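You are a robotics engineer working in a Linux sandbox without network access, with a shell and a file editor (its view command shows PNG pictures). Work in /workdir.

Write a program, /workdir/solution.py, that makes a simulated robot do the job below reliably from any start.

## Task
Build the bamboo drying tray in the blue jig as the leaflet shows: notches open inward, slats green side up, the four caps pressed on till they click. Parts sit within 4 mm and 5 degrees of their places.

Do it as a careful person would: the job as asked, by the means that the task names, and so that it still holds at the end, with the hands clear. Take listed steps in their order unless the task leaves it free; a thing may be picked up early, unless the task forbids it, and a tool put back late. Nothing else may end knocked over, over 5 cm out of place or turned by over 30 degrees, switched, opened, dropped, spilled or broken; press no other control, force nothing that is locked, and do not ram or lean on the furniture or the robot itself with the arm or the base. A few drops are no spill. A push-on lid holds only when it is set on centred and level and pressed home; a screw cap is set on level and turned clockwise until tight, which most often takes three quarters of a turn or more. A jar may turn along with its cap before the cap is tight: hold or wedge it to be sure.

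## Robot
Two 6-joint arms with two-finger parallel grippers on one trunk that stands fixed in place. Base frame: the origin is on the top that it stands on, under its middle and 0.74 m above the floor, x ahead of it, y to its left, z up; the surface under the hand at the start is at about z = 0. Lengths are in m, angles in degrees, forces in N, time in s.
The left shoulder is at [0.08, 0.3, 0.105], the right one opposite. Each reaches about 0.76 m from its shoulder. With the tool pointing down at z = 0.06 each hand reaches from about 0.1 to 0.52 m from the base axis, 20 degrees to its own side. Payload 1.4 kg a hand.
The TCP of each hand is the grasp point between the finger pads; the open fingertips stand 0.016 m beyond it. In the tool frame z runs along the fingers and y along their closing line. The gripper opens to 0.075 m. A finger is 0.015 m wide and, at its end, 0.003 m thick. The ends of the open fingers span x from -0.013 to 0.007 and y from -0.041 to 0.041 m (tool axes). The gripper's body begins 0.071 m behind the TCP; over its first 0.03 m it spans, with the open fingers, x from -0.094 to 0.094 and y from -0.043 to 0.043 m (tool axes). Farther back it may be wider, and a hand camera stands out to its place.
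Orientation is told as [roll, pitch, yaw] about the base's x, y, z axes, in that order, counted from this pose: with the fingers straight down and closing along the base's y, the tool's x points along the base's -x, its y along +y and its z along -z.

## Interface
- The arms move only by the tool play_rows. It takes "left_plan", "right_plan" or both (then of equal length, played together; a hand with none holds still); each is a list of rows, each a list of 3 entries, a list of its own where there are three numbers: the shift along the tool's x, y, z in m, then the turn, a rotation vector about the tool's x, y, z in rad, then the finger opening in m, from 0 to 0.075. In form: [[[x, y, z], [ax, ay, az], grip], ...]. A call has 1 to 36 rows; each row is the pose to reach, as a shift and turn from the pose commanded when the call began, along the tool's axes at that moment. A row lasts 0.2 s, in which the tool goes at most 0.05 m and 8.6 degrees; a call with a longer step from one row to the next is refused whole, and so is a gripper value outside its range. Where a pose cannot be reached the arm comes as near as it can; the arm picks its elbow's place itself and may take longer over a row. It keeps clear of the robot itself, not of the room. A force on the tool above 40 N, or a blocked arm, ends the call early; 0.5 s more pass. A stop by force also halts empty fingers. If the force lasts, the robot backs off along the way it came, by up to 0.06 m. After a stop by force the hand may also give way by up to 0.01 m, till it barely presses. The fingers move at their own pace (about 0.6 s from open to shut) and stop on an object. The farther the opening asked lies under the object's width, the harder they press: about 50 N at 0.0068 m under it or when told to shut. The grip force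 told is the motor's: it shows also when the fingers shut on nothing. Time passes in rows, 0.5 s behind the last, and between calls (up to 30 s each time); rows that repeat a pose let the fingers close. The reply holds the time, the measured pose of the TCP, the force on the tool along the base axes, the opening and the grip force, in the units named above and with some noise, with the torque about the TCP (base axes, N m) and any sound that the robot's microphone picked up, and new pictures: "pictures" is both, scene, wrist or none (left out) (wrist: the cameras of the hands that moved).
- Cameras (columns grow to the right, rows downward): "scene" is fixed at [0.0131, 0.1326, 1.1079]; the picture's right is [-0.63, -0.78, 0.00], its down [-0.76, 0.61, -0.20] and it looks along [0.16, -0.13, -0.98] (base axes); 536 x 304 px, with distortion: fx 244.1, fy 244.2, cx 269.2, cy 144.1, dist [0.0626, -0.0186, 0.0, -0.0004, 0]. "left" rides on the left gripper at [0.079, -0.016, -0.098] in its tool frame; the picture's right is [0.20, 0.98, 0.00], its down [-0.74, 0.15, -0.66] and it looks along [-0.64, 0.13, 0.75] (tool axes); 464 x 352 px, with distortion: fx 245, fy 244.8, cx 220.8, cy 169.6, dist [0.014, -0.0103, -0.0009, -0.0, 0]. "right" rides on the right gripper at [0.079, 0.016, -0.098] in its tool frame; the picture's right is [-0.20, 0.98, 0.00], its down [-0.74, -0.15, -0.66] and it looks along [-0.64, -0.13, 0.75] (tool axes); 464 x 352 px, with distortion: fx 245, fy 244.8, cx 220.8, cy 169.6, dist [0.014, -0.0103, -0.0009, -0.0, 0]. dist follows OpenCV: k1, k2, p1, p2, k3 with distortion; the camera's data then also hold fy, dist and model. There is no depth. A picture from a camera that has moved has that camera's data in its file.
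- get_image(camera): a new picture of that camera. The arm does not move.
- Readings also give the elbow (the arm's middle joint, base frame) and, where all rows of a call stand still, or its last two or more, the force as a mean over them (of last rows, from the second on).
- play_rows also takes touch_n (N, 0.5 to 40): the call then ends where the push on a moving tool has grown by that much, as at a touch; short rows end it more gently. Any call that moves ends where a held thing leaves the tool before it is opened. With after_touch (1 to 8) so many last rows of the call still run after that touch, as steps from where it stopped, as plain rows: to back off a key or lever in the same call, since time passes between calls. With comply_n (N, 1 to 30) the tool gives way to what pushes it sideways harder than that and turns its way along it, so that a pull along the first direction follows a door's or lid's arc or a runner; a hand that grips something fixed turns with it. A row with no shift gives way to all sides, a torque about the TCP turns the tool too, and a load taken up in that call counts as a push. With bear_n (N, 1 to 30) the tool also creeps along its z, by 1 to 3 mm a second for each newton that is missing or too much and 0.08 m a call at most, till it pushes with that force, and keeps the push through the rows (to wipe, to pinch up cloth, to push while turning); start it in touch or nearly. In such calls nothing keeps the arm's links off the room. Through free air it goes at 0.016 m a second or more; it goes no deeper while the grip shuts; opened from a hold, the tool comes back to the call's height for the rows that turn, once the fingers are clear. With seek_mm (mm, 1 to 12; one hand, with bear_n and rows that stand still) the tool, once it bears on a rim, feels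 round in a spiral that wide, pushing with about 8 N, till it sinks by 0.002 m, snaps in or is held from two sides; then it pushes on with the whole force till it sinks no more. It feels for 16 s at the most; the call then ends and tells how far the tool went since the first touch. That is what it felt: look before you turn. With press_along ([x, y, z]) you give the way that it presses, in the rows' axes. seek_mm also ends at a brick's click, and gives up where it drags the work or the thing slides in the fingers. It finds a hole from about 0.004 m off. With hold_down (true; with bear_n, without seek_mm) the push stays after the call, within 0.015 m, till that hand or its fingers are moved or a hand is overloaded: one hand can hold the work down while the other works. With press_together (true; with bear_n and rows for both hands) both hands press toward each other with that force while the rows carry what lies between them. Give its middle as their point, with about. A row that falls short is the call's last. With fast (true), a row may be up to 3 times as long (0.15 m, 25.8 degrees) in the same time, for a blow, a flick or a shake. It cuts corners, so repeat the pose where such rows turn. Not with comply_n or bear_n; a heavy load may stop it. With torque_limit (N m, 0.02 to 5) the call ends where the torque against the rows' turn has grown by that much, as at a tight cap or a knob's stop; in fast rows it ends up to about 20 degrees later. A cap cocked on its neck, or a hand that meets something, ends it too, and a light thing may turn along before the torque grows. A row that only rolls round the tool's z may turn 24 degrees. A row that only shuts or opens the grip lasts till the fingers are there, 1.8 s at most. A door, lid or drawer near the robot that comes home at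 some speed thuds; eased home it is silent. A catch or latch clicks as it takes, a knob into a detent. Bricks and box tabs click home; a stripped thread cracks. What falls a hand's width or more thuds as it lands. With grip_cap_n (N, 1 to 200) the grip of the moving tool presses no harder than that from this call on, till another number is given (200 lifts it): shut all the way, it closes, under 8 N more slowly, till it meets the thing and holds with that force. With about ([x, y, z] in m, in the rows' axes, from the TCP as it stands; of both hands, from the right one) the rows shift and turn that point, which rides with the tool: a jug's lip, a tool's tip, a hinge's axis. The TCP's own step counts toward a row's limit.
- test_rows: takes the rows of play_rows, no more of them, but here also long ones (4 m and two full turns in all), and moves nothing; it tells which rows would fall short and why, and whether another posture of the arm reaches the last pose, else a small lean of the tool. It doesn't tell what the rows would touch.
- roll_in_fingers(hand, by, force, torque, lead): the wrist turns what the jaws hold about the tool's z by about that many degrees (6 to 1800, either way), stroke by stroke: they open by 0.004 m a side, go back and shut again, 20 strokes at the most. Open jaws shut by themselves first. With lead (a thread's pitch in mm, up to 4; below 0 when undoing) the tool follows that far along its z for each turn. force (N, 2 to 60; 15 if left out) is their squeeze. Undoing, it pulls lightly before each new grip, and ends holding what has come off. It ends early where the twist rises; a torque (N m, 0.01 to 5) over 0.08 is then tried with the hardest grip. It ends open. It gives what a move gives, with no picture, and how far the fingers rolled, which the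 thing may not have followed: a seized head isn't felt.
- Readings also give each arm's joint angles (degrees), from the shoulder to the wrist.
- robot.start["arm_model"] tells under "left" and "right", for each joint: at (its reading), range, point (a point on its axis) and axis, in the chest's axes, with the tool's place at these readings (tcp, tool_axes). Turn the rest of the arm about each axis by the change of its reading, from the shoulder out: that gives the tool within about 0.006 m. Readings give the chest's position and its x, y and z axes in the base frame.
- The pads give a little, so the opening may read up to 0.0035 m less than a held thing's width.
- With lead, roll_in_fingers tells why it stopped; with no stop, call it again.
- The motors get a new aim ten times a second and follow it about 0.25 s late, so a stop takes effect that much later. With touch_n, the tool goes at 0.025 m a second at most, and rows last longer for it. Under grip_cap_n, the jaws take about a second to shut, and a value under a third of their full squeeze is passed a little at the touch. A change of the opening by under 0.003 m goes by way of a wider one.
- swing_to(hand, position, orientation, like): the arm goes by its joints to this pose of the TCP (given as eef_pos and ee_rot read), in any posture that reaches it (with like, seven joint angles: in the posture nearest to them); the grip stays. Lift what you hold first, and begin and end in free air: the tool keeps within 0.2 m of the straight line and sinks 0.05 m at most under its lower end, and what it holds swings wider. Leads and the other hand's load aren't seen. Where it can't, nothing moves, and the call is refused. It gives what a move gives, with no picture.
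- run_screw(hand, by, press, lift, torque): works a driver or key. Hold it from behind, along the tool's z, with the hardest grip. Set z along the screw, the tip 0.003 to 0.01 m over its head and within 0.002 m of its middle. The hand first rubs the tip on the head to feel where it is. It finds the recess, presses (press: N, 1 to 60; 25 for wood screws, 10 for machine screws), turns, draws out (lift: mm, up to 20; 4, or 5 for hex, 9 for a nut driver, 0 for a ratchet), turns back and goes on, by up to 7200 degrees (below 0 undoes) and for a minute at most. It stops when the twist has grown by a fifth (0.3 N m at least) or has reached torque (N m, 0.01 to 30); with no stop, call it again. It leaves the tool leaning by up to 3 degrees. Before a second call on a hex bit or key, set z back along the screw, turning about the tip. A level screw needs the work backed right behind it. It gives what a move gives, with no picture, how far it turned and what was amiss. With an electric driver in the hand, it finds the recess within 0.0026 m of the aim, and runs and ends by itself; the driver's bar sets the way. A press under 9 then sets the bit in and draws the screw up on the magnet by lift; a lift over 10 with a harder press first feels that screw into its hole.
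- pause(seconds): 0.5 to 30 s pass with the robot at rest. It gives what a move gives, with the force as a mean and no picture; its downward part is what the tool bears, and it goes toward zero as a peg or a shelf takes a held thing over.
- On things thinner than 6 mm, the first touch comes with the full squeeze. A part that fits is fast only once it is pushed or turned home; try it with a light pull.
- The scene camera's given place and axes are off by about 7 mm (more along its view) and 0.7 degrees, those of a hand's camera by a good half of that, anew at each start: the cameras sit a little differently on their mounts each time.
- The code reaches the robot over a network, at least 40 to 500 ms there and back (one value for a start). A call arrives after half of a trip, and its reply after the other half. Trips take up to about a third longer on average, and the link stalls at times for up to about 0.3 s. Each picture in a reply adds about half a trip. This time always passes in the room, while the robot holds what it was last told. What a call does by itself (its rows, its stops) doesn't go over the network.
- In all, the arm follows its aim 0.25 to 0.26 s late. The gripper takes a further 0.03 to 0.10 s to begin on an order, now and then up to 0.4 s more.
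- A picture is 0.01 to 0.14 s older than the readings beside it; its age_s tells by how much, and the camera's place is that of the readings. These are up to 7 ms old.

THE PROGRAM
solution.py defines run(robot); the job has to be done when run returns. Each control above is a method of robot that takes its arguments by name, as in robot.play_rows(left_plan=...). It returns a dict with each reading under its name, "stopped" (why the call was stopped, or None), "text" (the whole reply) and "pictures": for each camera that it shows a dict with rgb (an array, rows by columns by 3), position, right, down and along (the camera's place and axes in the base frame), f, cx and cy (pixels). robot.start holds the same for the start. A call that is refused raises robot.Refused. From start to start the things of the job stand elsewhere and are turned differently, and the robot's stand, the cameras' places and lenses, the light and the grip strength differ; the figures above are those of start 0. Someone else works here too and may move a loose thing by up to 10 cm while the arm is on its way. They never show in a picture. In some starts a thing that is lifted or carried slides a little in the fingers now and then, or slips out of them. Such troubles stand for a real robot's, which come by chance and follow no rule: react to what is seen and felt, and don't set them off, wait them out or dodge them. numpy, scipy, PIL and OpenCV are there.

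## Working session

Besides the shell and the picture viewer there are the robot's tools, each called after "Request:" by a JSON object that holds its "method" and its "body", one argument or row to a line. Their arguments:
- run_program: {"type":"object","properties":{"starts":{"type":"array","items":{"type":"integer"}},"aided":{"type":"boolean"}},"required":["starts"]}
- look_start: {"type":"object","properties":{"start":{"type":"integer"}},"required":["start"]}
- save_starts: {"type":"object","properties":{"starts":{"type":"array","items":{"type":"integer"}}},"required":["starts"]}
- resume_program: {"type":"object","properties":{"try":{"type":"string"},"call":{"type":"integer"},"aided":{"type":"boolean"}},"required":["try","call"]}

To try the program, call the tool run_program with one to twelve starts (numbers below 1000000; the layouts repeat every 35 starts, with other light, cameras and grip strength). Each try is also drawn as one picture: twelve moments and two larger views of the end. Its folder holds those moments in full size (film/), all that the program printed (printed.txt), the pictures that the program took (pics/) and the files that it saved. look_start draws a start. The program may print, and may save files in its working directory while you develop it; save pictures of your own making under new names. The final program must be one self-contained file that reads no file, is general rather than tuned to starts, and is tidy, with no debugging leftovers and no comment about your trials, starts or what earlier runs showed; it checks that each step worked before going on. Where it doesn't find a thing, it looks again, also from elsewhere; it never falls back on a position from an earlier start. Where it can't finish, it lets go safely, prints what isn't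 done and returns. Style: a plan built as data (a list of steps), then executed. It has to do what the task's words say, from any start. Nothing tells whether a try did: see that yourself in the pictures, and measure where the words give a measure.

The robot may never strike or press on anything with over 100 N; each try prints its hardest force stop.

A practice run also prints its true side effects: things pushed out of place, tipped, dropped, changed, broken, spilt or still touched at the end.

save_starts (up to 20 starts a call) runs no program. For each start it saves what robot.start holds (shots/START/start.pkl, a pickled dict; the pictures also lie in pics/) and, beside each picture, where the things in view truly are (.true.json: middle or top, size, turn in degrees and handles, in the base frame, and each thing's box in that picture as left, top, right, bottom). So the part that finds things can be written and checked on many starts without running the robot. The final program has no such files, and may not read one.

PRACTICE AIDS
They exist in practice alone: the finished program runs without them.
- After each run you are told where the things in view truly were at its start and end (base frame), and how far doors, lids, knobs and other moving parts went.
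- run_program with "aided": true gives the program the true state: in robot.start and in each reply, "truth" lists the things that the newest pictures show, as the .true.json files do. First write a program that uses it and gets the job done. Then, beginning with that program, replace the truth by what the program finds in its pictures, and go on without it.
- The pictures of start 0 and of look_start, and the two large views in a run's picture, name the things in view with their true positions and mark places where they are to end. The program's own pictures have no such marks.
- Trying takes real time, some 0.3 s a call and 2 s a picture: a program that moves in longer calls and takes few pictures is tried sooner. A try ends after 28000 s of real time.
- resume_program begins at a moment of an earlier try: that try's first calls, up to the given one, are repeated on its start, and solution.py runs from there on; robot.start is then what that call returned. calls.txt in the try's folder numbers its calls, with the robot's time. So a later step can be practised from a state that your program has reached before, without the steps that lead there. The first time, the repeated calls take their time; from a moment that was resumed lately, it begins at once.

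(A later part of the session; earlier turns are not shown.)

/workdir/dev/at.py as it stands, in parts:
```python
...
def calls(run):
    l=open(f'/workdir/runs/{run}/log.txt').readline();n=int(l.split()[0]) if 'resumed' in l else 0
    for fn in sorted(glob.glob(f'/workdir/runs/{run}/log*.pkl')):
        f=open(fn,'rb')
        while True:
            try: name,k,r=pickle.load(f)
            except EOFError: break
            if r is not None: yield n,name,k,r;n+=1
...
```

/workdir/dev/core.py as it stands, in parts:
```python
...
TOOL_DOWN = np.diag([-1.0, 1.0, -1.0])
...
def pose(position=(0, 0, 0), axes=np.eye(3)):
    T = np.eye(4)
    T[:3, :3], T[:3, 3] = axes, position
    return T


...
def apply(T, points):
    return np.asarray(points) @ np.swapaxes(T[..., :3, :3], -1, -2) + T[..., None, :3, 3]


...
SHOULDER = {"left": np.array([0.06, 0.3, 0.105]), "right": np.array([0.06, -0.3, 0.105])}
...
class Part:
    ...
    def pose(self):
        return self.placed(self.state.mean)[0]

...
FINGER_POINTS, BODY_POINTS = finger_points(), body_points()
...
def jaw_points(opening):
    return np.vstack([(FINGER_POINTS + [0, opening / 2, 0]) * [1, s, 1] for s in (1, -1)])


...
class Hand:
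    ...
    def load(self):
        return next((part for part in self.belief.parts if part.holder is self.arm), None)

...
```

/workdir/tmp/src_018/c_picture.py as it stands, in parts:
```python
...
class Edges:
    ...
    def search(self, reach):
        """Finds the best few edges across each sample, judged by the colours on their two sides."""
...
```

View /workdir/tmp/a.png

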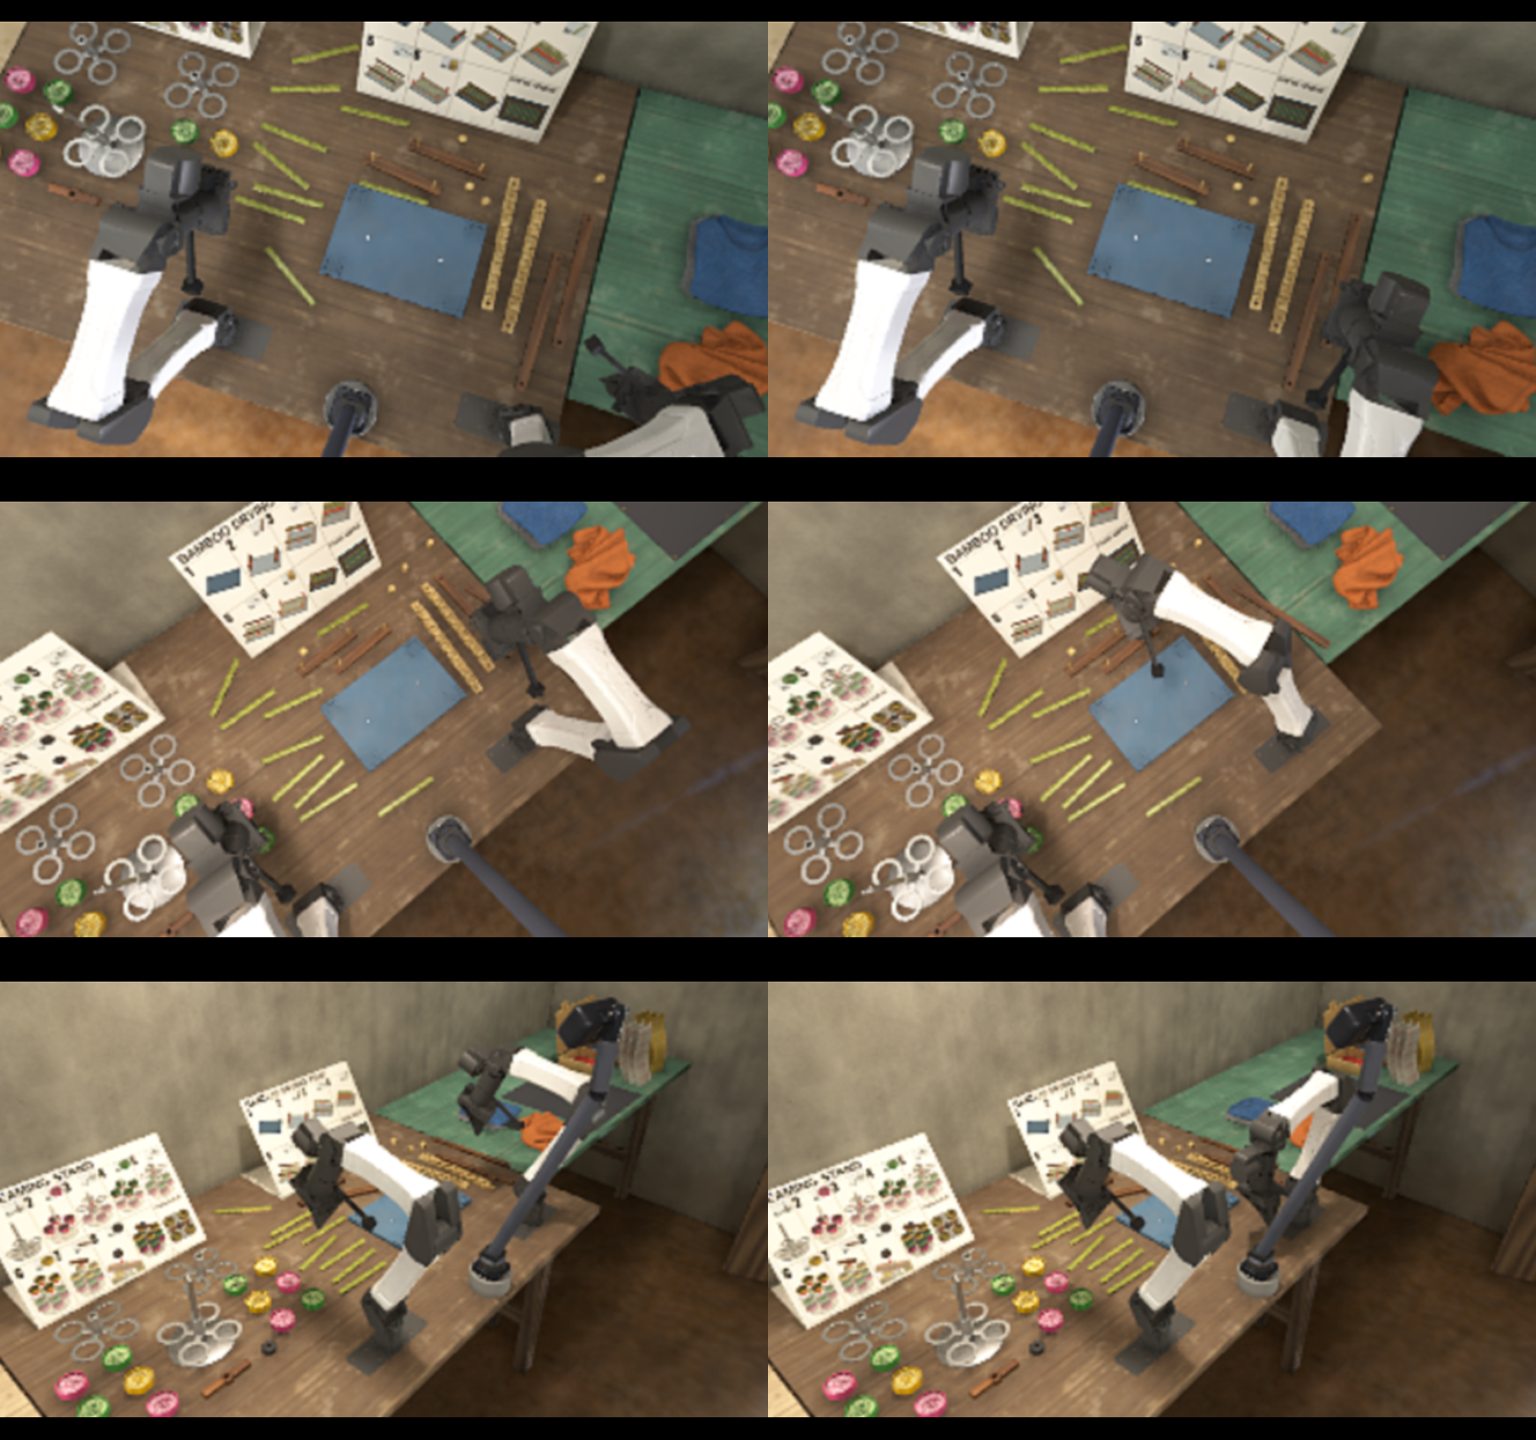

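```bash
cd /workdir/dev; cat > k3.py <<'E'
import sys,glob,os,pickle,re
from at import calls
import numpy as np
rows=[]
for d in sorted(glob.glob('/workdir/runs/01[279]_*')):
    run=os.path.basename(d)
    if not os.path.exists(d+'/log.txt') or not glob.glob(d+'/log*.pkl'): continue
    try:
      for n,name,k,r in calls(run):
        if name!='play_rows': continue
        s='left' if 'left_plan' in k else 'right'
        m=re.search(r'would meet (the [a-z\' ]+)|hand on (the [a-z\' ]+)|(blocked)',r['text'])
        rows.append((run,n,s,r[s+'_eef_pos'],r[s+'_ee_rot'],r[s+'_joint angles'],r[s+'_wrist_force'],m and m.group(0),r[s+'_gripper_width']))
    except Exception as e: print(run,e)
pickle.dump(rows,open('../tmp/rows.pkl','wb'))
for r in rows:
    if r[7]: print(*r)
J=np.array([r[5] for r in rows]);print(len(J),np.sort(J[:,3])[-25:])
for r in sorted(rows,key=lambda r:-r[5][3])[:14]: print(*r)
E
time python3 k3.py
```

```text
017_start54 368 left [0.0992, 0.0914, 0.029] [0.3, -34.7, -102.3] [71.4, -31.9, 0.0, 152.9, 28.1, 73.3, -26.1] [0.3, -0.9, 1.6] would meet the robot's body 0.0265
017_start60 239 left [0.047, 0.1285, 0.0388] [3.6, -17.1, -151.0] [94.4, -27.6, 0.0, 144.3, 50.7, 77.9, -54.7] [0.5, -2.8, 3.1] would meet the robot's body 0.0725
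019_start40 266 left [0.0909, 0.0763, 0.0346] [0.7, -37.4, -104.4] [74.1, -31.0, 0.0, 152.4, 24.8, 72.8, -24.8] [1.0, 0.8, 0.7] would meet the robot's body 0.0266
019_start40 417 left [0.3595, 0.1805, 0.1695] [-1.0, -32.1, -2.9] [24.6, -7.5, 0.0, 104.3, 52.6, 100.4, 18.6] [-2.2, 1.8, -1.6] would meet the other arm 0.0
019_start49 393 left [0.3943, 0.146, 0.1649] [-1.9, -33.4, -4.5] [27.2, 1.1, 0.0, 97.7, 49.3, 100.5, 19.1] [0.5, 0.6, 0.6] would meet the other arm 0.0
019_start52 305 left [0.0382, 0.1689, 0.0735] [-1.4, -13.2, -149.5] [99.9, -32.8, 0.0, 138.4, 66.8, 79.0, -49.0] [-0.7, 1.4, 6.8] hand on the robot's body 0.0258
019_start52 326 left [0.0541, 0.1653, 0.0699] [1.1, -2.9, -150.6] [104.4, -27.1, 0.0, 137.2, 67.0, 88.7, -46.1] [-6.3, 0.0, 28.8] would meet the robot's body 0.0263
019_start52 330 left [-0.0043, 0.1182, 0.0436] [-4.9, 16.5, 27.7] [86.4, -35.2, 0.0, 152.3, 51.4, 77.0, 116.1] [1.1, 1.9, 1.6] would meet the robot's body 0.0257
10311 [152.3 152.4 152.6 152.8 152.8 152.9 152.9 155.  155.1 155.2 158.5 158.5
 158.5 158.5 158.6 158.6 159.4 159.7 159.9 161.9 162.3 166.  166.2 166.3
 170.8]
017_start43 151 left [0.2418, 0.035, 0.1731] [-94.0, -7.3, 24.7] [31.8, -14.8, 0.0, 170.8, -70.8, 56.1, 85.4] [1.1, 0.2, 0.8] None 0.0517
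017_start38 445 right [0.1806, -0.0633, 0.0225] [-9.8, -55.5, 93.9] [51.4, -29.3, 0.0, 166.3, -8.9, 65.0, -25.0] [-1.9, -3.0, 15.8] None 0.0166
017_start38 446 right [0.1808, -0.0633, 0.0222] [-9.6, -55.4, 93.7] [51.3, -29.2, 0.0, 166.2, -8.9, 64.9, -25.0] [-3.0, -3.8, 15.8] None 0.0247
017_start43 152 left [0.2515, 0.0065, 0.1743] [-94.0, -6.7, 24.8] [37.2, -8.0, 0.0, 166.0, -72.5, 61.7, 85.4] [-0.7, 0.7, -2.3] None 0.0517
017_start43 153 left [0.2581, -0.0112, 0.1763] [-94.4, -6.5, 24.3] [39.6, -3.8, 0.0, 162.3, -73.4, 63.5, 85.6] [0.3, -1.3, -1.2] None 0.0517
017_start38 447 right [0.1809, -0.0641, 0.0451] [-9.3, -55.3, 93.4] [51.0, -34.1, 0.0, 161.9, 0.6, 64.7, -25.1] [1.0, 1.9, -1.7] None 0.0247
017_start35 433 left [0.2451, 0.0379, 0.2064] [90.3, 10.9, 161.9] [24.9, -14.9, 0.0, 159.9, -57.5, 6.7, -98.4] [0.0, -0.2, -0.2] None 0.0517
017_start35 434 left [0.2388, 0.0205, 0.2017] [90.1, 10.1, 162.2] [29.8, -14.2, 0.0, 159.7, -56.2, 12.0, -99.6] [-0.1, 0.0, -0.2] None 0.0517
017_start35 438 right [0.2494, -0.0825, 0.2078] [87.3, -9.0, -18.1] [14.7, -32.5, 0.0, 159.4, -32.1, 33.3, 77.0] [1.9, 1.2, 0.1] None 0.0415
017_start35 435 left [0.2332, 0.0018, 0.2037] [90.2, 10.6, 162.3] [34.7, -13.0, 0.0, 158.6, -56.3, 17.0, -99.9] [0.0, -0.2, -2.8] None 0.0517
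017_start35 440 left [0.2327, 0.0016, 0.2043] [90.4, 10.3, 162.0] [34.7, -12.9, 0.0, 158.6, -56.9, 16.7, -99.1] [-0.3, 0.2, 0.3] None 0.0212
017_start35 436 left [0.233, 0.0015, 0.2051] [90.4, 10.6, 162.1] [34.7, -12.9, 0.0, 158.5, -57.0, 16.7, -99.2] [-0.3, -0.2, 0.4] None 0.0212
017_start43 154 left [0.2661, -0.0285, 0.1793] [-94.7, -6.6, 24.6] [41.7, -0.4, 0.0, 158.5, -73.3, 65.8, 85.5] [-1.8, 1.5, 0.9] None 0.0517
017_start43 155 left [0.2654, -0.0292, 0.179] [-94.6, -6.6, 24.5] [41.9, -0.4, 0.0, 158.5, -73.1, 65.9, 85.4] [1.1, 0.4, -0.2] None 0.0209
real	0m3.595s
user	0m0.851s
sys	0m2.102s
```

```bash
cd /workdir/dev; cat > k4.py <<'E'
import pickle,numpy as np
from core import *
rows=pickle.load(open('../tmp/rows.pkl','rb'));out=[]
for run,n,s,p,e,q,F,m,w in rows:
    T=pose(p,Rotation.from_euler('xyz',e,degrees=True).as_matrix()@TOOL_DOWN);sg=np.sign(SHOULDER[s][1])
    def box(P):
        d=np.abs(P-[.06,.3*sg,0])-[.036,.1,.06];return (np.linalg.norm(np.maximum(d,0),axis=1)+np.minimum(d.max(1),0)).min()
    cam=apply(T,[[.079,-.016*sg,-.098]]);j=apply(T,jaw_points(w));b=apply(T,BODY_POINTS[20:])
    out.append((run,n,s,m,round(box(cam),3),round(box(j),3),round(box(b),3),'camtrunk',round(np.hypot(*cam[0,:2]),3),'bodytrunk',round(np.hypot(*b[:,:2].T).min(),3),cam[0].round(3),F[2]))
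for o in out:
    if o[3] and 'body' in o[3]: print(*o)
for k in (4,5,6,8,10):
    print(k)
    for o in sorted(out,key=lambda o:o[k])[:9]: print(*o)
E
python3 k4.py
```

```text
017_start54 368 left would meet the robot's body 0.014 0.092 0.043 camtrunk 0.239 bodytrunk 0.078 [0.109 0.213 0.065] 1.6
017_start60 239 left would meet the robot's body 0.057 0.029 0.033 camtrunk 0.236 bodytrunk 0.061 [0.127 0.198 0.108] 3.1
019_start40 266 left would meet the robot's body 0.01 0.106 0.046 camtrunk 0.225 bodytrunk 0.067 [0.105 0.199 0.064] 0.7
019_start52 305 left hand on the robot's body 0.094 0.015 0.037 camtrunk 0.259 bodytrunk 0.092 [0.117 0.231 0.151] 6.8
019_start52 326 left would meet the robot's body 0.106 0.017 0.035 camtrunk 0.252 bodytrunk 0.085 [0.118 0.222 0.163] 28.8
019_start52 330 left would meet the robot's body 0.164 0.05 0.014 camtrunk 0.099 bodytrunk 0.094 [-0.043  0.089  0.161] 1.6
4
019_start39 266 right None 0.01 0.099 0.046 camtrunk 0.416 bodytrunk 0.402 [ 0.091 -0.406  0.068] 1.5
019_start39 267 right None 0.01 0.099 0.045 camtrunk 0.416 bodytrunk 0.402 [ 0.091 -0.406  0.068] 0.7
019_start40 265 left None 0.01 0.106 0.047 camtrunk 0.225 bodytrunk 0.067 [0.104 0.2   0.067] 0.4
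019_start40 266 left would meet the robot's body 0.01 0.106 0.046 camtrunk 0.225 bodytrunk 0.067 [0.105 0.199 0.064] 0.7
017_start54 367 left None 0.014 0.092 0.043 camtrunk 0.239 bodytrunk 0.078 [0.109 0.213 0.065] -0.6
017_start54 368 left would meet the robot's body 0.014 0.092 0.043 camtrunk 0.239 bodytrunk 0.078 [0.109 0.213 0.065] 1.6
019_start39 265 right None 0.021 0.099 0.055 camtrunk 0.417 bodytrunk 0.402 [ 0.091 -0.407  0.079] -0.1
019_start39 268 right None 0.031 0.098 0.063 camtrunk 0.415 bodytrunk 0.402 [ 0.091 -0.405  0.09 ] -2.3
017_start54 372 left None 0.032 0.084 0.059 camtrunk 0.176 bodytrunk 0.087 [0.025 0.174 0.079] 1.3
5
019_start52 305 left hand on the robot's body 0.094 0.015 0.037 camtrunk 0.259 bodytrunk 0.092 [0.117 0.231 0.151] 6.8
019_start52 326 left would meet the robot's body 0.106 0.017 0.035 camtrunk 0.252 bodytrunk 0.085 [0.118 0.222 0.163] 28.8
019_start52 325 left None 0.109 0.02 0.041 camtrunk 0.245 bodytrunk 0.076 [0.12  0.213 0.167] 13.6
017_start60 237 left None 0.086 0.023 0.042 camtrunk 0.242 bodytrunk 0.067 [0.129 0.205 0.139] 1.4
019_start52 304 left None 0.095 0.026 0.042 camtrunk 0.247 bodytrunk 0.077 [0.121 0.215 0.152] 15.8
017_start60 238 left None 0.058 0.029 0.034 camtrunk 0.235 bodytrunk 0.06 [0.127 0.198 0.109] 1.4
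017_start60 239 left would meet the robot's body 0.057 0.029 0.033 camtrunk 0.236 bodytrunk 0.061 [0.127 0.198 0.108] 3.1
017_start62 218 left None 0.109 0.036 0.045 camtrunk 0.299 bodytrunk 0.121 [0.17  0.246 0.141] 1.2
017_start62 219 left None 0.109 0.036 0.045 camtrunk 0.299 bodytrunk 0.121 [0.17  0.246 0.141] 2.1
6
019_start52 330 left would meet the robot's body 0.164 0.05 0.014 camtrunk 0.099 bodytrunk 0.094 [-0.043  0.089  0.161] 1.6
017_start38 227 right None 0.058 0.04 0.024 camtrunk 0.194 bodytrunk 0.091 [-0.033 -0.191  0.068] 0.9
017_start38 228 right None 0.058 0.056 0.025 camtrunk 0.194 bodytrunk 0.091 [-0.032 -0.191  0.068] 0.9
017_start60 245 left None 0.051 0.062 0.025 camtrunk 0.244 bodytrunk 0.074 [0.146 0.195 0.065] 2.9
017_start62 221 left None 0.083 0.045 0.025 camtrunk 0.297 bodytrunk 0.12 [0.169 0.245 0.099] 0.4
017_start62 222 left None 0.083 0.051 0.025 camtrunk 0.297 bodytrunk 0.12 [0.169 0.245 0.099] 0.0
019_start66 275 left None 0.056 0.046 0.026 camtrunk 0.288 bodytrunk 0.114 [0.146 0.248 0.084] 0.5
019_start66 276 left None 0.055 0.051 0.026 camtrunk 0.288 bodytrunk 0.114 [0.146 0.248 0.084] 0.0
017_start60 243 left None 0.051 0.046 0.027 camtrunk 0.243 bodytrunk 0.073 [0.146 0.194 0.067] 2.4
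8
019_start59 22 right None 0.207 0.099 0.093 camtrunk 0.078 bodytrunk 0.078 [-0.031 -0.071  0.213] 1.6
019_start59 23 right None 0.207 0.099 0.093 camtrunk 0.078 bodytrunk 0.078 [-0.031 -0.071  0.213] 1.8
019_start40 426 right None 0.145 0.096 0.088 camtrunk 0.085 bodytrunk 0.084 [ 0.012 -0.084  0.147] 1.2
019_start40 425 right None 0.157 0.089 0.096 camtrunk 0.086 bodytrunk 0.086 [ 0.014 -0.085  0.167] 2.7
019_start40 427 right None 0.132 0.095 0.08 camtrunk 0.086 bodytrunk 0.084 [ 0.012 -0.086  0.125] 1.0
017_start35 186 left None 0.263 0.205 0.207 camtrunk 0.087 bodytrunk 0.119 [0.085 0.016 0.248] 0.7
019_start40 428 right None 0.132 0.101 0.079 camtrunk 0.087 bodytrunk 0.084 [ 0.011 -0.086  0.125] 0.8
019_start36 25 left None 0.199 0.102 0.098 camtrunk 0.089 bodytrunk 0.078 [-0.033  0.083  0.21 ] 1.1
019_start40 430 right None 0.142 0.099 0.084 camtrunk 0.089 bodytrunk 0.085 [ 0.011 -0.088  0.147] -1.9
10
019_start40 13 right None 0.176 0.109 0.109 camtrunk 0.22 bodytrunk 0.051 [ 0.192 -0.108  0.176] 1.0
017_start40 28 left None 0.216 0.202 0.213 camtrunk 0.221 bodytrunk 0.053 [0.136 0.174 0.271] 0.2
019_start40 268 left None 0.097 0.064 0.07 camtrunk 0.232 bodytrunk 0.058 [0.109 0.205 0.156] 2.2
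019_start40 269 left None 0.069 0.065 0.063 camtrunk 0.232 bodytrunk 0.058 [0.107 0.206 0.128] 1.6
019_start52 332 left None 0.128 0.07 0.09 camtrunk 0.212 bodytrunk 0.058 [0.075 0.198 0.188] 0.0
019_start40 270 left None 0.056 0.064 0.06 camtrunk 0.233 bodytrunk 0.059 [0.107 0.207 0.115] -0.7
019_start40 271 left None 0.057 0.066 0.06 camtrunk 0.233 bodytrunk 0.059 [0.107 0.207 0.116] 0.6
017_start60 238 left None 0.058 0.029 0.034 camtrunk 0.235 bodytrunk 0.06 [0.127 0.198 0.109] 1.4
019_start39 22 right None 0.175 0.09 0.094 camtrunk 0.226 bodytrunk 0.06 [ 0.171 -0.147  0.209] 1.4
```

```bash
cd /workdir; cat src/d_belief.py; cat dev/t4.py
```

```text
# ---------------------------------------------------------------- what is known: arms and parts in one filter

def tool_reading(reply, side):
    axes = Rotation.from_euler("xyz", reply[side + "_ee_rot"], degrees=True).as_matrix() @ TOOL_DOWN
    return pose(reply[side + "_eef_pos"], axes)


class Filter:
    def __init__(self):
        self.mean, self.cov = np.zeros(0), np.zeros((0, 0))

    def add(self, cov, mean=0.0):
        at = np.arange(len(cov)) + len(self.mean)
        self.mean, self.cov = np.r_[self.mean, np.zeros(len(cov)) + mean], block_diag(self.cov, cov)
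        return at

    def loosen(self, at, cov):
        self.cov[np.ix_(at, at)] += cov

    def reset(self, at, cov):
        self.mean[at] = self.cov[at] = self.cov[:, at] = 0
        self.loosen(at, cov)


class ArmModel:
    """Where an arm's tool and camera truly are, given its readings."""
    PLAY = 0.11 * DEG

    def __init__(self, state, start, side, base):
        self.state, self.side, self.anchor = state, side, base
        self.reply, self.opening = start, start[side + "_gripper_width"]
        self.q = joints_for(side, tool_reading(start, side))[0]
        self.mount = inverse(tool_reading(start, side)) @ Picture(start["pictures"][side]).pose
        # The joints' zero errors are largely made up for in the usual posture.
        T, points, axes = forward(side, np.array([0, 25, 77, 78, 0, 0]) * DEG)
        tied = np.eye(12)
        tied[:3, 6:] = -base[:3, :3] @ np.cross(axes, T[:3, 3] - points).T
        doubt = spread(np.array([15, 15, 4]) * MM, np.array([0.5, 0.7, 1.5, 0.6, 0.8, 0.8, 2.7, 2.7, 2.2]) * DEG)
        self.base, self.zeros = np.split(state.add(tied @ doubt @ tied.T), 2)
        self.sag = state.add(spread(np.array([0, 1, 1, 2, 2, 0]) * DEG), np.array([0, 1, 1, 3.5, 1.5, 0]) * DEG)
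        self.play = state.add(spread([self.PLAY] * 6))
        self.seat = state.add(spread([4 * MM] * 3, [0.45 * DEG] * 3))

    def read(self, reply):
        self.reply, self.opening = reply, reply[self.side + "_gripper_width"]
        q = joints_for(self.side, tool_reading(reply, self.side))[0]
        travel, self.q, state = np.abs(q - self.q), q, self.state
        kept = np.exp(-travel / (1.5 * DEG))
        state.mean[self.play] *= kept
        state.cov[self.play] *= kept[:, None]
        state.cov[:, self.play] *= kept
        state.loosen(self.play, np.diag(self.PLAY ** 2 * (1 - kept ** 2)))
        state.loosen(self.zeros, np.diag((0.03 * DEG) ** 2 * travel))

    def levers(self, q):
        T, points, axes = forward(self.side, q)
        return -np.cross(axes, apply(T, [[0.035, 0, -0.11]]) - points)[:, 2]

    def joint_errors(self, q, x):
        return x[self.zeros] + x[self.play] + x[self.sag] * self.levers(q)

    def base_pose(self):
        return nudged(self.anchor, self.state.mean[self.base])

    def tool(self, x=None):
        """The tool's pose, and its twist for a change of each entry of the state."""
        x = self.state.mean if x is None else x
        base = nudged(self.anchor, x[self.base])
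        T, points, axes = forward(self.side, self.q + self.joint_errors(self.q, x))
        axes = axes @ base[:3, :3].T
        screws, change = np.c_[np.cross(apply(base, points), axes), axes].T, np.zeros((6, len(x)))
        change[:, self.base], change[:, self.sag] = twists(base[:3, 3]), screws * self.levers(self.q)
        change[:, self.zeros] = change[:, self.play] = screws
        return base @ T, change

    def camera(self, x):
        tool, change = self.tool(x)
        T = tool @ nudged(self.mount, x[self.seat])
        change[:, self.seat] = twists(T[:3, 3], tool[:3, :3])
        return T, change

    def joints(self, T):
        """The joint readings that put the tool at these poses, and the least room left to any limit."""
        T = inverse(self.base_pose()) @ T
        q, bent = joints_for(self.side, T)
        q = q - (self.joint_errors(q, self.state.mean) if q.ndim == 1 else self.state.mean[self.zeros])
        room = np.minimum(np.minimum(q - LIMITS[:, 0], LIMITS[:, 1] - q).min(-1), 4 * body_gap(self.side, q, T))
        return q, np.minimum(room, np.minimum(bent, q[..., 2] - BEND) - 10 * DEG)

    def tool_at(self, q):
        return self.base_pose() @ forward(self.side, q + self.joint_errors(q, self.state.mean))[0]

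    def bodies(self, tool):
        jaws = [tool @ pose((0, s * self.opening / 2, 0)) for s in (1, -1)]
        return [*zip(FINGERS[self.side], jaws), (PALM, tool)]


class Part:
    """A part's pose: in the jig's frame, or in the tool's frame while a hand holds it."""

    def __init__(self, state, kind):
        self.state, self.kind, self.at = state, kind, state.add(np.zeros((6, 6)))
        self.form, self.anchor, self.holder, self.slot = UPRIGHT[kind], None, None, None
        self.firm, self.held_up, self.as_taken = True, 0, None
        # The grasps that came to nothing, and the steps at whose pins a cap did not click.
        self.failed, self.misfits = [], []

    def put(self, T, doubt, holder=None, form=None):
        self.anchor, self.holder, self.form = T, holder, form or self.form
        self.state.reset(self.at, doubt)

    def forget(self):
        self.slot = None
        self.put(None, np.zeros((6, 6)))

    def loosen(self, doubt):
        self.state.loosen(self.at, doubt)

    def own_pose(self, x=None):
        return nudged(self.anchor, (self.state.mean if x is None else x)[self.at])

    def placed(self, x):
        frame, change = self.holder.tool(x) if self.holder else (np.eye(4), np.zeros((6, len(x))))
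        T = frame @ self.own_pose(x)
        change[:, self.at] = twists(T[:3, 3], frame[:3, :3])
        return T, change

    @property
    def pose(self):
        return self.placed(self.state.mean)[0]

    def miss(self, T):
        """How far each end is from where it would be in this pose."""
        return apply(self.pose, self.form.ends) - apply(T, self.form.ends)


@dataclass(eq=False)
class Fit:
    mean: np.ndarray
    cov: np.ndarray
    scores: dict
    overall: float

    def score(self, part):
        """The share of this part's edges that the picture shows."""
        score, count = self.scores.get(part, (0, 0))
        return score * count / (count + 2) if part else self.overall


class Belief:
    def __init__(self, start, base):
        self.state = Filter()
        self.arms = {side: ArmModel(self.state, start, side, base) for side in SHOULDER}
        self.stock = [Part(self.state, kind) for kind, count in COUNT.items() for _ in range(count)]
        self.stock[0].anchor = np.eye(4)

    @property
    def parts(self):
        """The parts whose places are known."""
        return [part for part in self.stock if part.anchor is not None]

    def missing(self, kind):
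        return [part for part in self.stock if part.anchor is None and part.kind == kind]

    @contextmanager
    def supposing(self):
        """What is assumed and learnt inside is forgotten afterwards."""
        mean, cov = self.state.mean.copy(), self.state.cov.copy()
        kept = [(part.anchor, part.form) for part in self.stock]
        yield
        self.state.mean, self.state.cov = mean, cov
        for part, (anchor, form) in zip(self.stock, kept):
            part.anchor, part.form = anchor, form

    @contextmanager
    def recalling(self, arm, reply):
        """Inside, the arm stands as it did at this reply."""
        now = arm.reply
        arm.read(reply)
        yield
        arm.read(now)

    def view(self, arm, picture, x):
        """Puts the camera where the state says; gives the bodies, and how each moves against the camera."""
        picture.pose, camera_change = arm.camera(x)
        rows = [(part.form.shape, *part.placed(x)) for part in self.parts]
        for each in [arm] + [part.holder for part in self.parts if part.holder not in (None, arm)]:
            tool, change = each.tool(x)
            rows += [(*body, change) for body in each.bodies(tool)]
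        picture.bodies = [row[:2] for row in rows]
        return picture.bodies, np.array([row[2] for row in rows]) - camera_change

    def fit(self, arm, picture, fingers=False):
        """Fits the state to a hand's picture, from coarse to fine.  Nothing is changed yet."""
        mean, cov, count = self.state.mean, self.state.cov, len(self.parts)
        wanted = (count, count + 1) if fingers else range(count)
        x, shrink = mean.copy(), 1.0
        bodies, changes = self.view(arm, picture, x)
        picture.balance(bodies)
        for _ in range(5):
            edges = Edges(picture, bodies, wanted)
            if len(edges.body) < 15:
                return Fit(mean, cov, {}, 0.0)
            moved, gain = edges.measure(bodies)
            relative = changes @ cov @ changes.transpose(0, 2, 1)
            doubt = np.sqrt(np.abs(np.einsum("ni,nij,nj->n", gain, relative[edges.body], gain)))
            widest = shrink * np.percentile(doubt, 97)
            edges.search(int(np.clip(2.5 * widest + 2, 3, 60)))
            members = edges.body == np.arange(len(bodies))[:, None]
            for _ in range(5):
                blur = np.hypot(shrink * doubt, 0.7)
                gap, weight = edges.match(moved, blur)
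                scores = members @ weight / np.maximum(members.sum(1), 1)
                trust = np.clip((scores - 0.15) / 0.25, 0, 1) * 0.3 / np.sqrt(1 + members.sum(1) / 200)
                weighted = gain * (weight * trust[edges.body] / blur ** 2)[:, None]
                info = (members @ (weighted[:, :, None] * gain[:, None]).reshape(-1, 36)).reshape(-1, 6, 6)
                stacked = changes.reshape(-1, len(x))
                info = stacked.T @ (info @ changes).reshape(-1, len(x))
                pull = stacked.T @ (members @ (weighted * gap[:, None])).ravel()
                after = np.linalg.solve(np.eye(len(x)) + cov @ info, cov)
                x = mean + after @ (pull + info @ (x - mean))
                bodies, changes = self.view(arm, picture, x)
                moved, gain = edges.measure(bodies)
                shrink *= 0.72
            if widest < 2.5:
                break
        weight = edges.match(moved, np.full(len(moved), 0.7))[1]
        log("", picture.__dict__.update(edges=edges), quiet=True)
        scores = {part: (weight[seen].mean(), seen.sum()) for part, seen in zip(self.parts, members) if seen.any()}
        return Fit(x, (after + after.T) / 2, scores, weight.mean())

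    def accept(self, fit):
        self.state.mean, self.state.cov = fit.mean.copy(), fit.cov.copy()
        for part in self.parts:
            part.anchor = part.own_pose()
            self.state.mean[part.at] = 0


"""planner on true layouts"""
from replay import *
import time,pickle,json
from core import *
from shapes import truth_bodies
from t2 import cimg,mark
from show import *
class R: pass
def layout(i):
    fn=f'/workdir/tmp/lay{i}.pkl'
    if os.path.exists(fn): return pickle.load(open(fn,'rb'))
    st=pickle.load(open(f'../shots/{i}/start.pkl','rb'));r=R();r.start=st;r.get_image=lambda camera:st
    e=Eyes(r);T=squared(e.scene_chart().find('jig')[0][1]);T=pose(T[:3,3])
    for a in e.belief.arms.values(): a.anchor=inverse(T)@a.anchor
    ch=e.scene_chart();W=e.belief.arms['right'].base_pose()
    tb=[(k,W@T) for k,T in truth_bodies(json.load(open(f'../shots/{i}/pics/000_scene.true.json'))['things'])]
    for k,T in tb:
        if e.belief.missing(k): e.belief.missing(k)[0].put(T,on_table(0,0))
    fo=ch.foreign()
    for s,T in ch.find('cap',e.belief.parts):
        if len([1 for k,_ in tb if k=='cap'])<4 and abs(T[1,3])<.36 and -.2<T[0,3]<.33 and fo[cells_of(T[:3,3])]==0 and Room(e.belief,fo).clearance(T[None],np.array([[0,0,.005]]),.03)[0]>.02: tb.append(('cap',T))
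    pickle.dump((W,tb,ch.bare()|(ch.sharp==0),fo),open(fn,'wb'));return layout(i)
SL={'batten':[flat(0,y,0,.012) for y in(-PIN_Y,PIN_Y)],'rail':[flat(x,0,np.sign(x)*np.pi/2,.026) for x in(-PIN_X,PIN_X)],'slat':[flat(0,k*PITCH,0,.036) for k in range(-4,5)],
 'strip':[flat(x,0,np.pi/2,.046) for x in(-PIN_X,PIN_X)],'cap':[flat(x,y,0,.056) for x in(-PIN_X,PIN_X) for y in(-PIN_Y,PIN_Y)]}
if __name__=='__main__':
  for i in map(int,sys.argv[1:]):
    W,tb,bare,fo=layout(i);st=pickle.load(open(f'../shots/{i}/start.pkl','rb'));B=Belief(st,W);bare=bare.astype(np.uint8);t=time.time()
    for k,T in tb:
        if B.missing(k): B.missing(k)[0].put(T,on_table(0,0));cover(bare,apply(T,box_corners(k,.012)),1)
    out=[]
    for k,slots in SL.items():
        for j,G in enumerate(slots):
          for n in range(4):
            ps=[p for p in B.parts if p.kind==k and p.slot is None]
            if not ps: break
            pl=sorted([Planner(B,fo,bare,p) for p in ps],key=lambda p:p.start.min())[:2]
            m=min((p.move_to(G@likes(k)) for p in pl),key=lambda m:m.cost)
            tilt=np.degrees(np.arccos(-m.tool[2,2]))
            if m.cost>3 or not m.final: out.append("%s%d:%s%.1f(%.1f) t%d%s o%d%s"%(k[:2],j,m.side[0],m.cost,[p for p in pl if p.part is m.part][0].start.min(),tilt,' sw%d'%np.degrees(m.swing) if m.swing else '',(m.opening-SIZE[k][1])*1000,'' if m.final else ' R'))
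            if m.cost>=NEVER: m.final=True;m.target=G
            m.part.put(m.target,on_table(0,0))
            if m.final: m.part.slot=j;break
    print(i,W[:2,3].round(2),'%ds'%(time.time()-t),' | '.join(out),flush=True)
```

```bash
cd /workdir; awk '$1>=322 && $1<=432' runs/019_start46/log.txt | grep -v -E "  try |settle|patch|  miss|in hand" | grep -v -E "trial cap . (-|0\.[0-2])" | cut -c1-200
```

```text
 322   1449  2217|    look 0.75 [0.69] took 0 23
 322   1449  2217|   down 3 [[0.0, 0.0, 2.5], [0.0, 0.0, 2.5]]
 322   1449  2217|   gentle False safe True
 323   1453  2230|    STOP False  : [[1.0, 0.0, 0.0001], [0.0, 1.0, -0.0001], [-0.0001, 0.0001, 1.0]]
 324   1454  2234|   bear 8 [-0.5 -0.7  1.4] lean [-0.3  0.3] [ -72.3 -130.7   75.1] True
 327   1466  2251| fit the cap at x = +0.072, y = -0.132 of the jig: fit right cost 0.3 form 0 tilt 20 at -0.002 opening 0.031 from [0.205 0.18  0.   ]
 328   1473  2261|    look 0.25 [0.29, 0.38, 0.34] took 1 35
 328   1473  2262| PRINT While trying to fit the cap at x = +0.072, y = -0.132 of the jig: the cap is not where it was
 337   1517  2324|   trial cap 1 0.73 [ 0.117 -0.001  0.   ] 3 1
 337   1517  2324|   FOUND
 337   1517  2324|   trial cap 0 0.72 [ 0.118  0.003 -0.   ] 0 0
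 337   1517  2324|   trial cap 0 0.7 [ 0.117  0.003 -0.   ] 0 0
 337   1517  2324|   trial cap 0 0.66 [0.174 0.276 0.   ] 0 0
 337   1517  2324|   trial cap 1 0.65 [0.117 0.001 0.   ] -175 0
 337   1517  2324|   trial cap 1 0.58 [ 0.176  0.28  -0.   ] 155 0
 337   1517  2324|   trial cap 2 0.56 [ 0.173  0.277 -0.   ] 0 0
 337   1517  2324|   trial cap 1 0.55 [0.176 0.279 0.   ] -1 0
 337   1517  2324|   trial cap 2 0.52 [ 0.117  0.005 -0.   ] 0 0
 337   1517  2324|   trial cap 2 0.51 [ 0.117  0.003 -0.   ] 0 0
 342   1548  2363|   trial cap 1 0.61 [0.118 0.003 0.   ] 79 1
 342   1548  2363|   FOUND
 342   1548  2363|   trial cap 1 0.57 [0.118 0.002 0.   ] -97 0
 342   1548  2363|   trial cap 0 0.53 [0.117 0.002 0.   ] 0 0
 342   1548  2363|   trial cap 1 0.49 [0.118 0.001 0.   ] -146 0
 342   1548  2363|   trial cap 1 0.48 [0.118 0.003 0.   ] 37 0
 342   1548  2363|   trial cap 2 0.44 [0.117 0.003 0.   ] 0 0
 342   1548  2363|   trial cap 1 0.36 [ 0.116 -0.001  0.   ] -29 0
 342   1548  2363|   trial cap 1 0.33 [ 0.117 -0.001  0.   ] -178 0
 342   1548  2363| fit the cap at x = +0.072, y = -0.132 of the jig: fit right cost 0.3 form 0 tilt 20 at -0.002 opening 0.031 from [ 0.244 -0.041  0.   ]
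 343   1557  2373|    look 0.18 [0.18, 0.23, 0.31] took 2 37
 343   1557  2373| PRINT While trying to fit the cap at x = +0.072, y = -0.132 of the jig: the cap is not where it was
 350   1592  2422|   trial cap 0 0.71 [ 0.172 -0.082  0.   ] 0 1
 350   1592  2422|   FOUND
 350   1592  2422|   trial cap 1 0.63 [ 0.173 -0.081 -0.   ] 112 0
 350   1592  2422|   trial cap 2 0.57 [ 0.172 -0.081 -0.   ] 0 0
 350   1592  2422|   trial cap 1 0.55 [ 0.173 -0.083 -0.   ] -72 0
 354   1618  2457|   trial cap 0 0.66 [ 0.173 -0.081 -0.   ] 0 1
 354   1618  2457|   FOUND
 354   1618  2457|   trial cap 1 0.58 [ 0.171 -0.082 -0.   ] 116 0
 354   1618  2457|   trial cap 1 0.57 [ 0.173 -0.082 -0.   ] -89 0
 354   1618  2457|   trial cap 1 0.57 [ 0.172 -0.081 -0.   ] 96 0
 354   1618  2457|   trial cap 1 0.55 [ 0.172 -0.083  0.   ] -55 0
 354   1618  2457|   trial cap 2 0.54 [ 0.172 -0.08  -0.   ] 0 0
 354   1618  2457|   trial cap 1 0.53 [ 0.173 -0.083  0.   ] -124 0
 354   1618  2457|   trial cap 1 0.49 [ 0.173 -0.081 -0.   ] 0 0
 354   1618  2457|   trial cap 1 0.47 [ 0.173 -0.081 -0.   ] -179 0
 354   1618  2457|   trial cap 1 0.46 [ 0.173 -0.082 -0.   ] 41 0
 354   1618  2458| fit the cap at x = +0.072, y = -0.132 of the jig: fit right cost 0.0 form 0 tilt 10 at -0.000 opening 0.031 from [ 0.173 -0.081 -0.   ]
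 356   1631  2471|    look 0.61 [0.73] took 0 29
 357   1636  2477|    look 0.58 [0.57, 0.52, 0.56] took 0 32
 358   1640  2483|   at grasp [ 0.6 -0.1  0.7 -0.2 -0.5 -0. ]
 359   1642  2485|   width 0.0169
 361   1645  2492|    look 0.58 [0.72] took 0 24
 362   1651  2502|    look 0.77 [0.65] took 0 22
 362   1651  2502|   steady (np.float64(1.1), array([0.072, 0.096, 0.07 ]), 47)
 363   1658  2516|    look 0.78 [0.48, 0.4] took 0 223
 365   1667  2543|    look 0.77 [0.68] took 0 23
 366   1672  2559|    look 0.76 [0.71] took 0 24
 366   1672  2559|   down 3 [[-0.1, -0.2, 4.9], [-0.1, -0.2, 4.9]]
 367   1676  2577|    look 0.76 [0.68] took 0 24
 367   1676  2577|   down 3 [[-0.2, 0.0, 3.7], [-0.2, 0.0, 3.7]]
 367   1676  2577|   gentle False safe True
 368   1680  2590|    STOP False  : [[1.0, 0.0, 0.0001], [0.0, 1.0, -0.0001], [-0.0001, 0.0001, 1.0]]
 369   1681  2594|   bear 8 [-0.2  0.2  1.2] lean [-0.6  0.2] [  71.7 -131.6   76.9] True
 372   1693  2616| STEP 21 fit the cap at x = -0.072, y = -0.132 of the jig
 372   1693  2616| STEP 22 fit the cap at x = +0.072, y = +0.132 of the jig
 372   1693  2618| fit the cap at x = +0.072, y = +0.132 of the jig: fit right cost 1.7 form 0 tilt 28 at -0.004 opening 0.031 from [ 0.269  0.085 -0.   ]
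 373   1699  2626|    look 0.30 [0.17, 0.18, 0.29] took 2 34
 373   1699  2626| PRINT While trying to fit the cap at x = +0.072, y = +0.132 of the jig: the cap is not where it was
 382   1742  2685|   trial cap 1 0.65 [ 0.174  0.278 -0.   ] 80 1
 382   1742  2685|   FOUND
 382   1742  2685|   trial cap 1 0.64 [ 0.174  0.278 -0.   ] -111 0
 389   1779  2735|   trial cap 0 0.62 [0.174 0.277 0.   ] 81 1
 389   1779  2735|   FOUND
 389   1779  2735|   trial cap 1 0.57 [0.175 0.276 0.   ] 39 0
 389   1779  2735|   trial cap 1 0.56 [0.174 0.275 0.   ] -131 0
 389   1779  2735|   trial cap 1 0.56 [ 0.176  0.278 -0.   ] -56 0
 389   1779  2735|   trial cap 1 0.56 [ 0.176  0.279 -0.   ] 128 0
 389   1779  2735|   trial cap 1 0.54 [0.173 0.279 0.   ] -178 0
 389   1779  2735|   trial cap 2 0.54 [ 0.172  0.276 -0.   ] 81 0
 389   1779  2735|   trial cap 1 0.53 [0.175 0.277 0.   ] 82 0
 389   1779  2735|   trial cap 1 0.52 [0.175 0.275 0.   ] -95 0
 389   1779  2735|   trial cap 1 0.52 [0.174 0.279 0.   ] -4 0
 389   1779  2735| fit the cap at x = +0.072, y = +0.132 of the jig: fit right cost 0.3 form 0 tilt 20 at -0.000 opening 0.031 from [0.174 0.277 0.   ]
 391   1794  2752|    look 0.70 [0.65] took 0 27
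 392   1799  2758|    look 0.81 [0.77] took 0 37
 393   1804  2764|   at grasp [ 0.1  0.8 -0.7 -0.   0.   0.1]
 394   1805  2767|   width 0.017
 396   1808  2773|    look 0.74 [0.68] took 0 25
 397   1814  2784|    look 0.81 [0.39] took 0 24
 397   1814  2784|   steady None
 398   1818  2792|    look 0.79 [0.4] took 0 22
 399   1823  2803|    look 0.77 [0.53] took 0 22
 399   1823  2803|   down 3 [[0.5, 0.2, 5.3], [0.5, 0.2, 5.3]]
 400   1827  2821|    look 0.78 [0.54] took 0 20
 400   1827  2821|   down 3 [[0.1, -0.3, 3.9], [0.1, -0.3, 3.9]]
 400   1827  2821|   gentle False safe True
 401   1831  2834|    STOP False  : [[1.0, 0.0, 0.0001], [0.0, 1.0, -0.0001], [-0.0001, 0.0001, 1.0]]
 402   1832  2837|   bear 8 [-0.4  0.3  1.5] lean [-0.9 -0.3] [ 70.4 131.   74.8] True
 404   1836  2843| STEP 23 fit the cap at x = -0.072, y = +0.132 of the jig
 404   1836  2843| fit the cap at x = -0.072, y = +0.132 of the jig: drag right cost 4.3 form 1 tilt 10 at -0.001 opening 0.000 from [0.118 0.004 0.   ]
 405   1843  2852|    look 0.80 [0.73] took 0 42
 406   1848  2858|    look 0.80 [0.63, 0.6, 0.64] took 0 45
 406   1848  2859|    ends [0.62 0.57]
 407   1851  2863|   drag [ 1.8 -1.   2.5 -0.2 -1.   0.3]
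 408   1856  2869|   drag [-0.2 -2.1 -9.2 -0.3 -0.6 -0.8]
 416   1893  2928|   trial cap 1 0.68 [0.119 0.006 0.   ] -7 1
 416   1893  2928|   FOUND
 416   1893  2928|   trial cap 0 0.63 [ 0.121  0.003 -0.   ] 0 0
 416   1893  2928|   trial cap 1 0.62 [ 0.118  0.006 -0.   ] 168 0
 416   1893  2928|   trial cap 1 0.58 [ 0.118  0.004 -0.   ] 86 0
 416   1893  2928|   trial cap 1 0.57 [ 0.106  0.214 -0.   ] 60 0
 416   1893  2928|   trial cap 0 0.55 [ 0.117  0.004 -0.   ] 0 0
 416   1893  2928|   trial cap 1 0.54 [ 0.105  0.212 -0.   ] -121 0
 416   1893  2928|   trial cap 2 0.41 [ 0.117  0.002 -0.   ] 0 0
 416   1893  2928|   trial cap 2 0.37 [ 0.096 -0.15   0.018] 0 0
 416   1893  2928|   trial cap 0 0.36 [ 0.097 -0.151  0.018] 0 0
 420   1929  2974|   trial cap 1 0.84 [0.118 0.005 0.   ] -14 1
 420   1929  2974|   FOUND
 420   1929  2974|   trial cap 1 0.83 [0.118 0.005 0.   ] 164 0
 420   1929  2974|   trial cap 1 0.54 [ 0.119  0.004 -0.   ] -104 0
 420   1929  2974|   trial cap 1 0.52 [ 0.119  0.004 -0.   ] 70 0
 420   1929  2974|   trial cap 1 0.49 [0.118 0.007 0.   ] 11 0
 420   1929  2974|   trial cap 1 0.45 [0.118 0.008 0.   ] -49 0
 420   1929  2974|   trial cap 1 0.45 [0.119 0.007 0.   ] 142 0
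 420   1929  2974|   trial cap 0 0.44 [0.118 0.002 0.   ] -13 0
 420   1929  2974|   trial cap 1 0.41 [0.117 0.007 0.   ] -144 0
 420   1929  2974|   trial cap 2 0.32 [0.119 0.005 0.   ] -13 0
 420   1929  2974| fit the cap at x = -0.072, y = +0.132 of the jig: lay right cost 4.1 form 1 tilt 0 at 0.001 opening 0.031 from [0.118 0.005 0.   ]
 421   1940  2986|    look 0.80 [0.83] took 0 44
 422   1944  2992|    look 0.82 [0.85] took 0 39
 422   1944  2993|    ends [0.85 0.79]
 423   1949  2997|   at grasp [ 0.6  0.3  2.7  0.  -0.3  0.1]
 424   1952  3000|   at grasp again [ 0.8  0.4  0.2 -0.1 -0.3 -0.2]
 425   1954  3003|   width 0.0166
 427   1956  3010|    look 0.81 [0.77] took 0 37
 428   1964  3024|    look 0.57 [0.78] took 0 37
 429   1969  3034|    look 0.47 [0.77] took 0 36
 429   1969  3034|   laid [[1.3, -0.3, -0.2], [1.3, -0.3, -0.2]]
 431   1973  3040|    look 0.61 [0.84] took 0 50
 431   1973  3040| fit the cap at x = -0.072, y = +0.132 of the jig: tip right cost 1.0 form 1 tilt 28 at 0.004 opening 0.031 from [ 0.187 -0.025 -0.   ]
```

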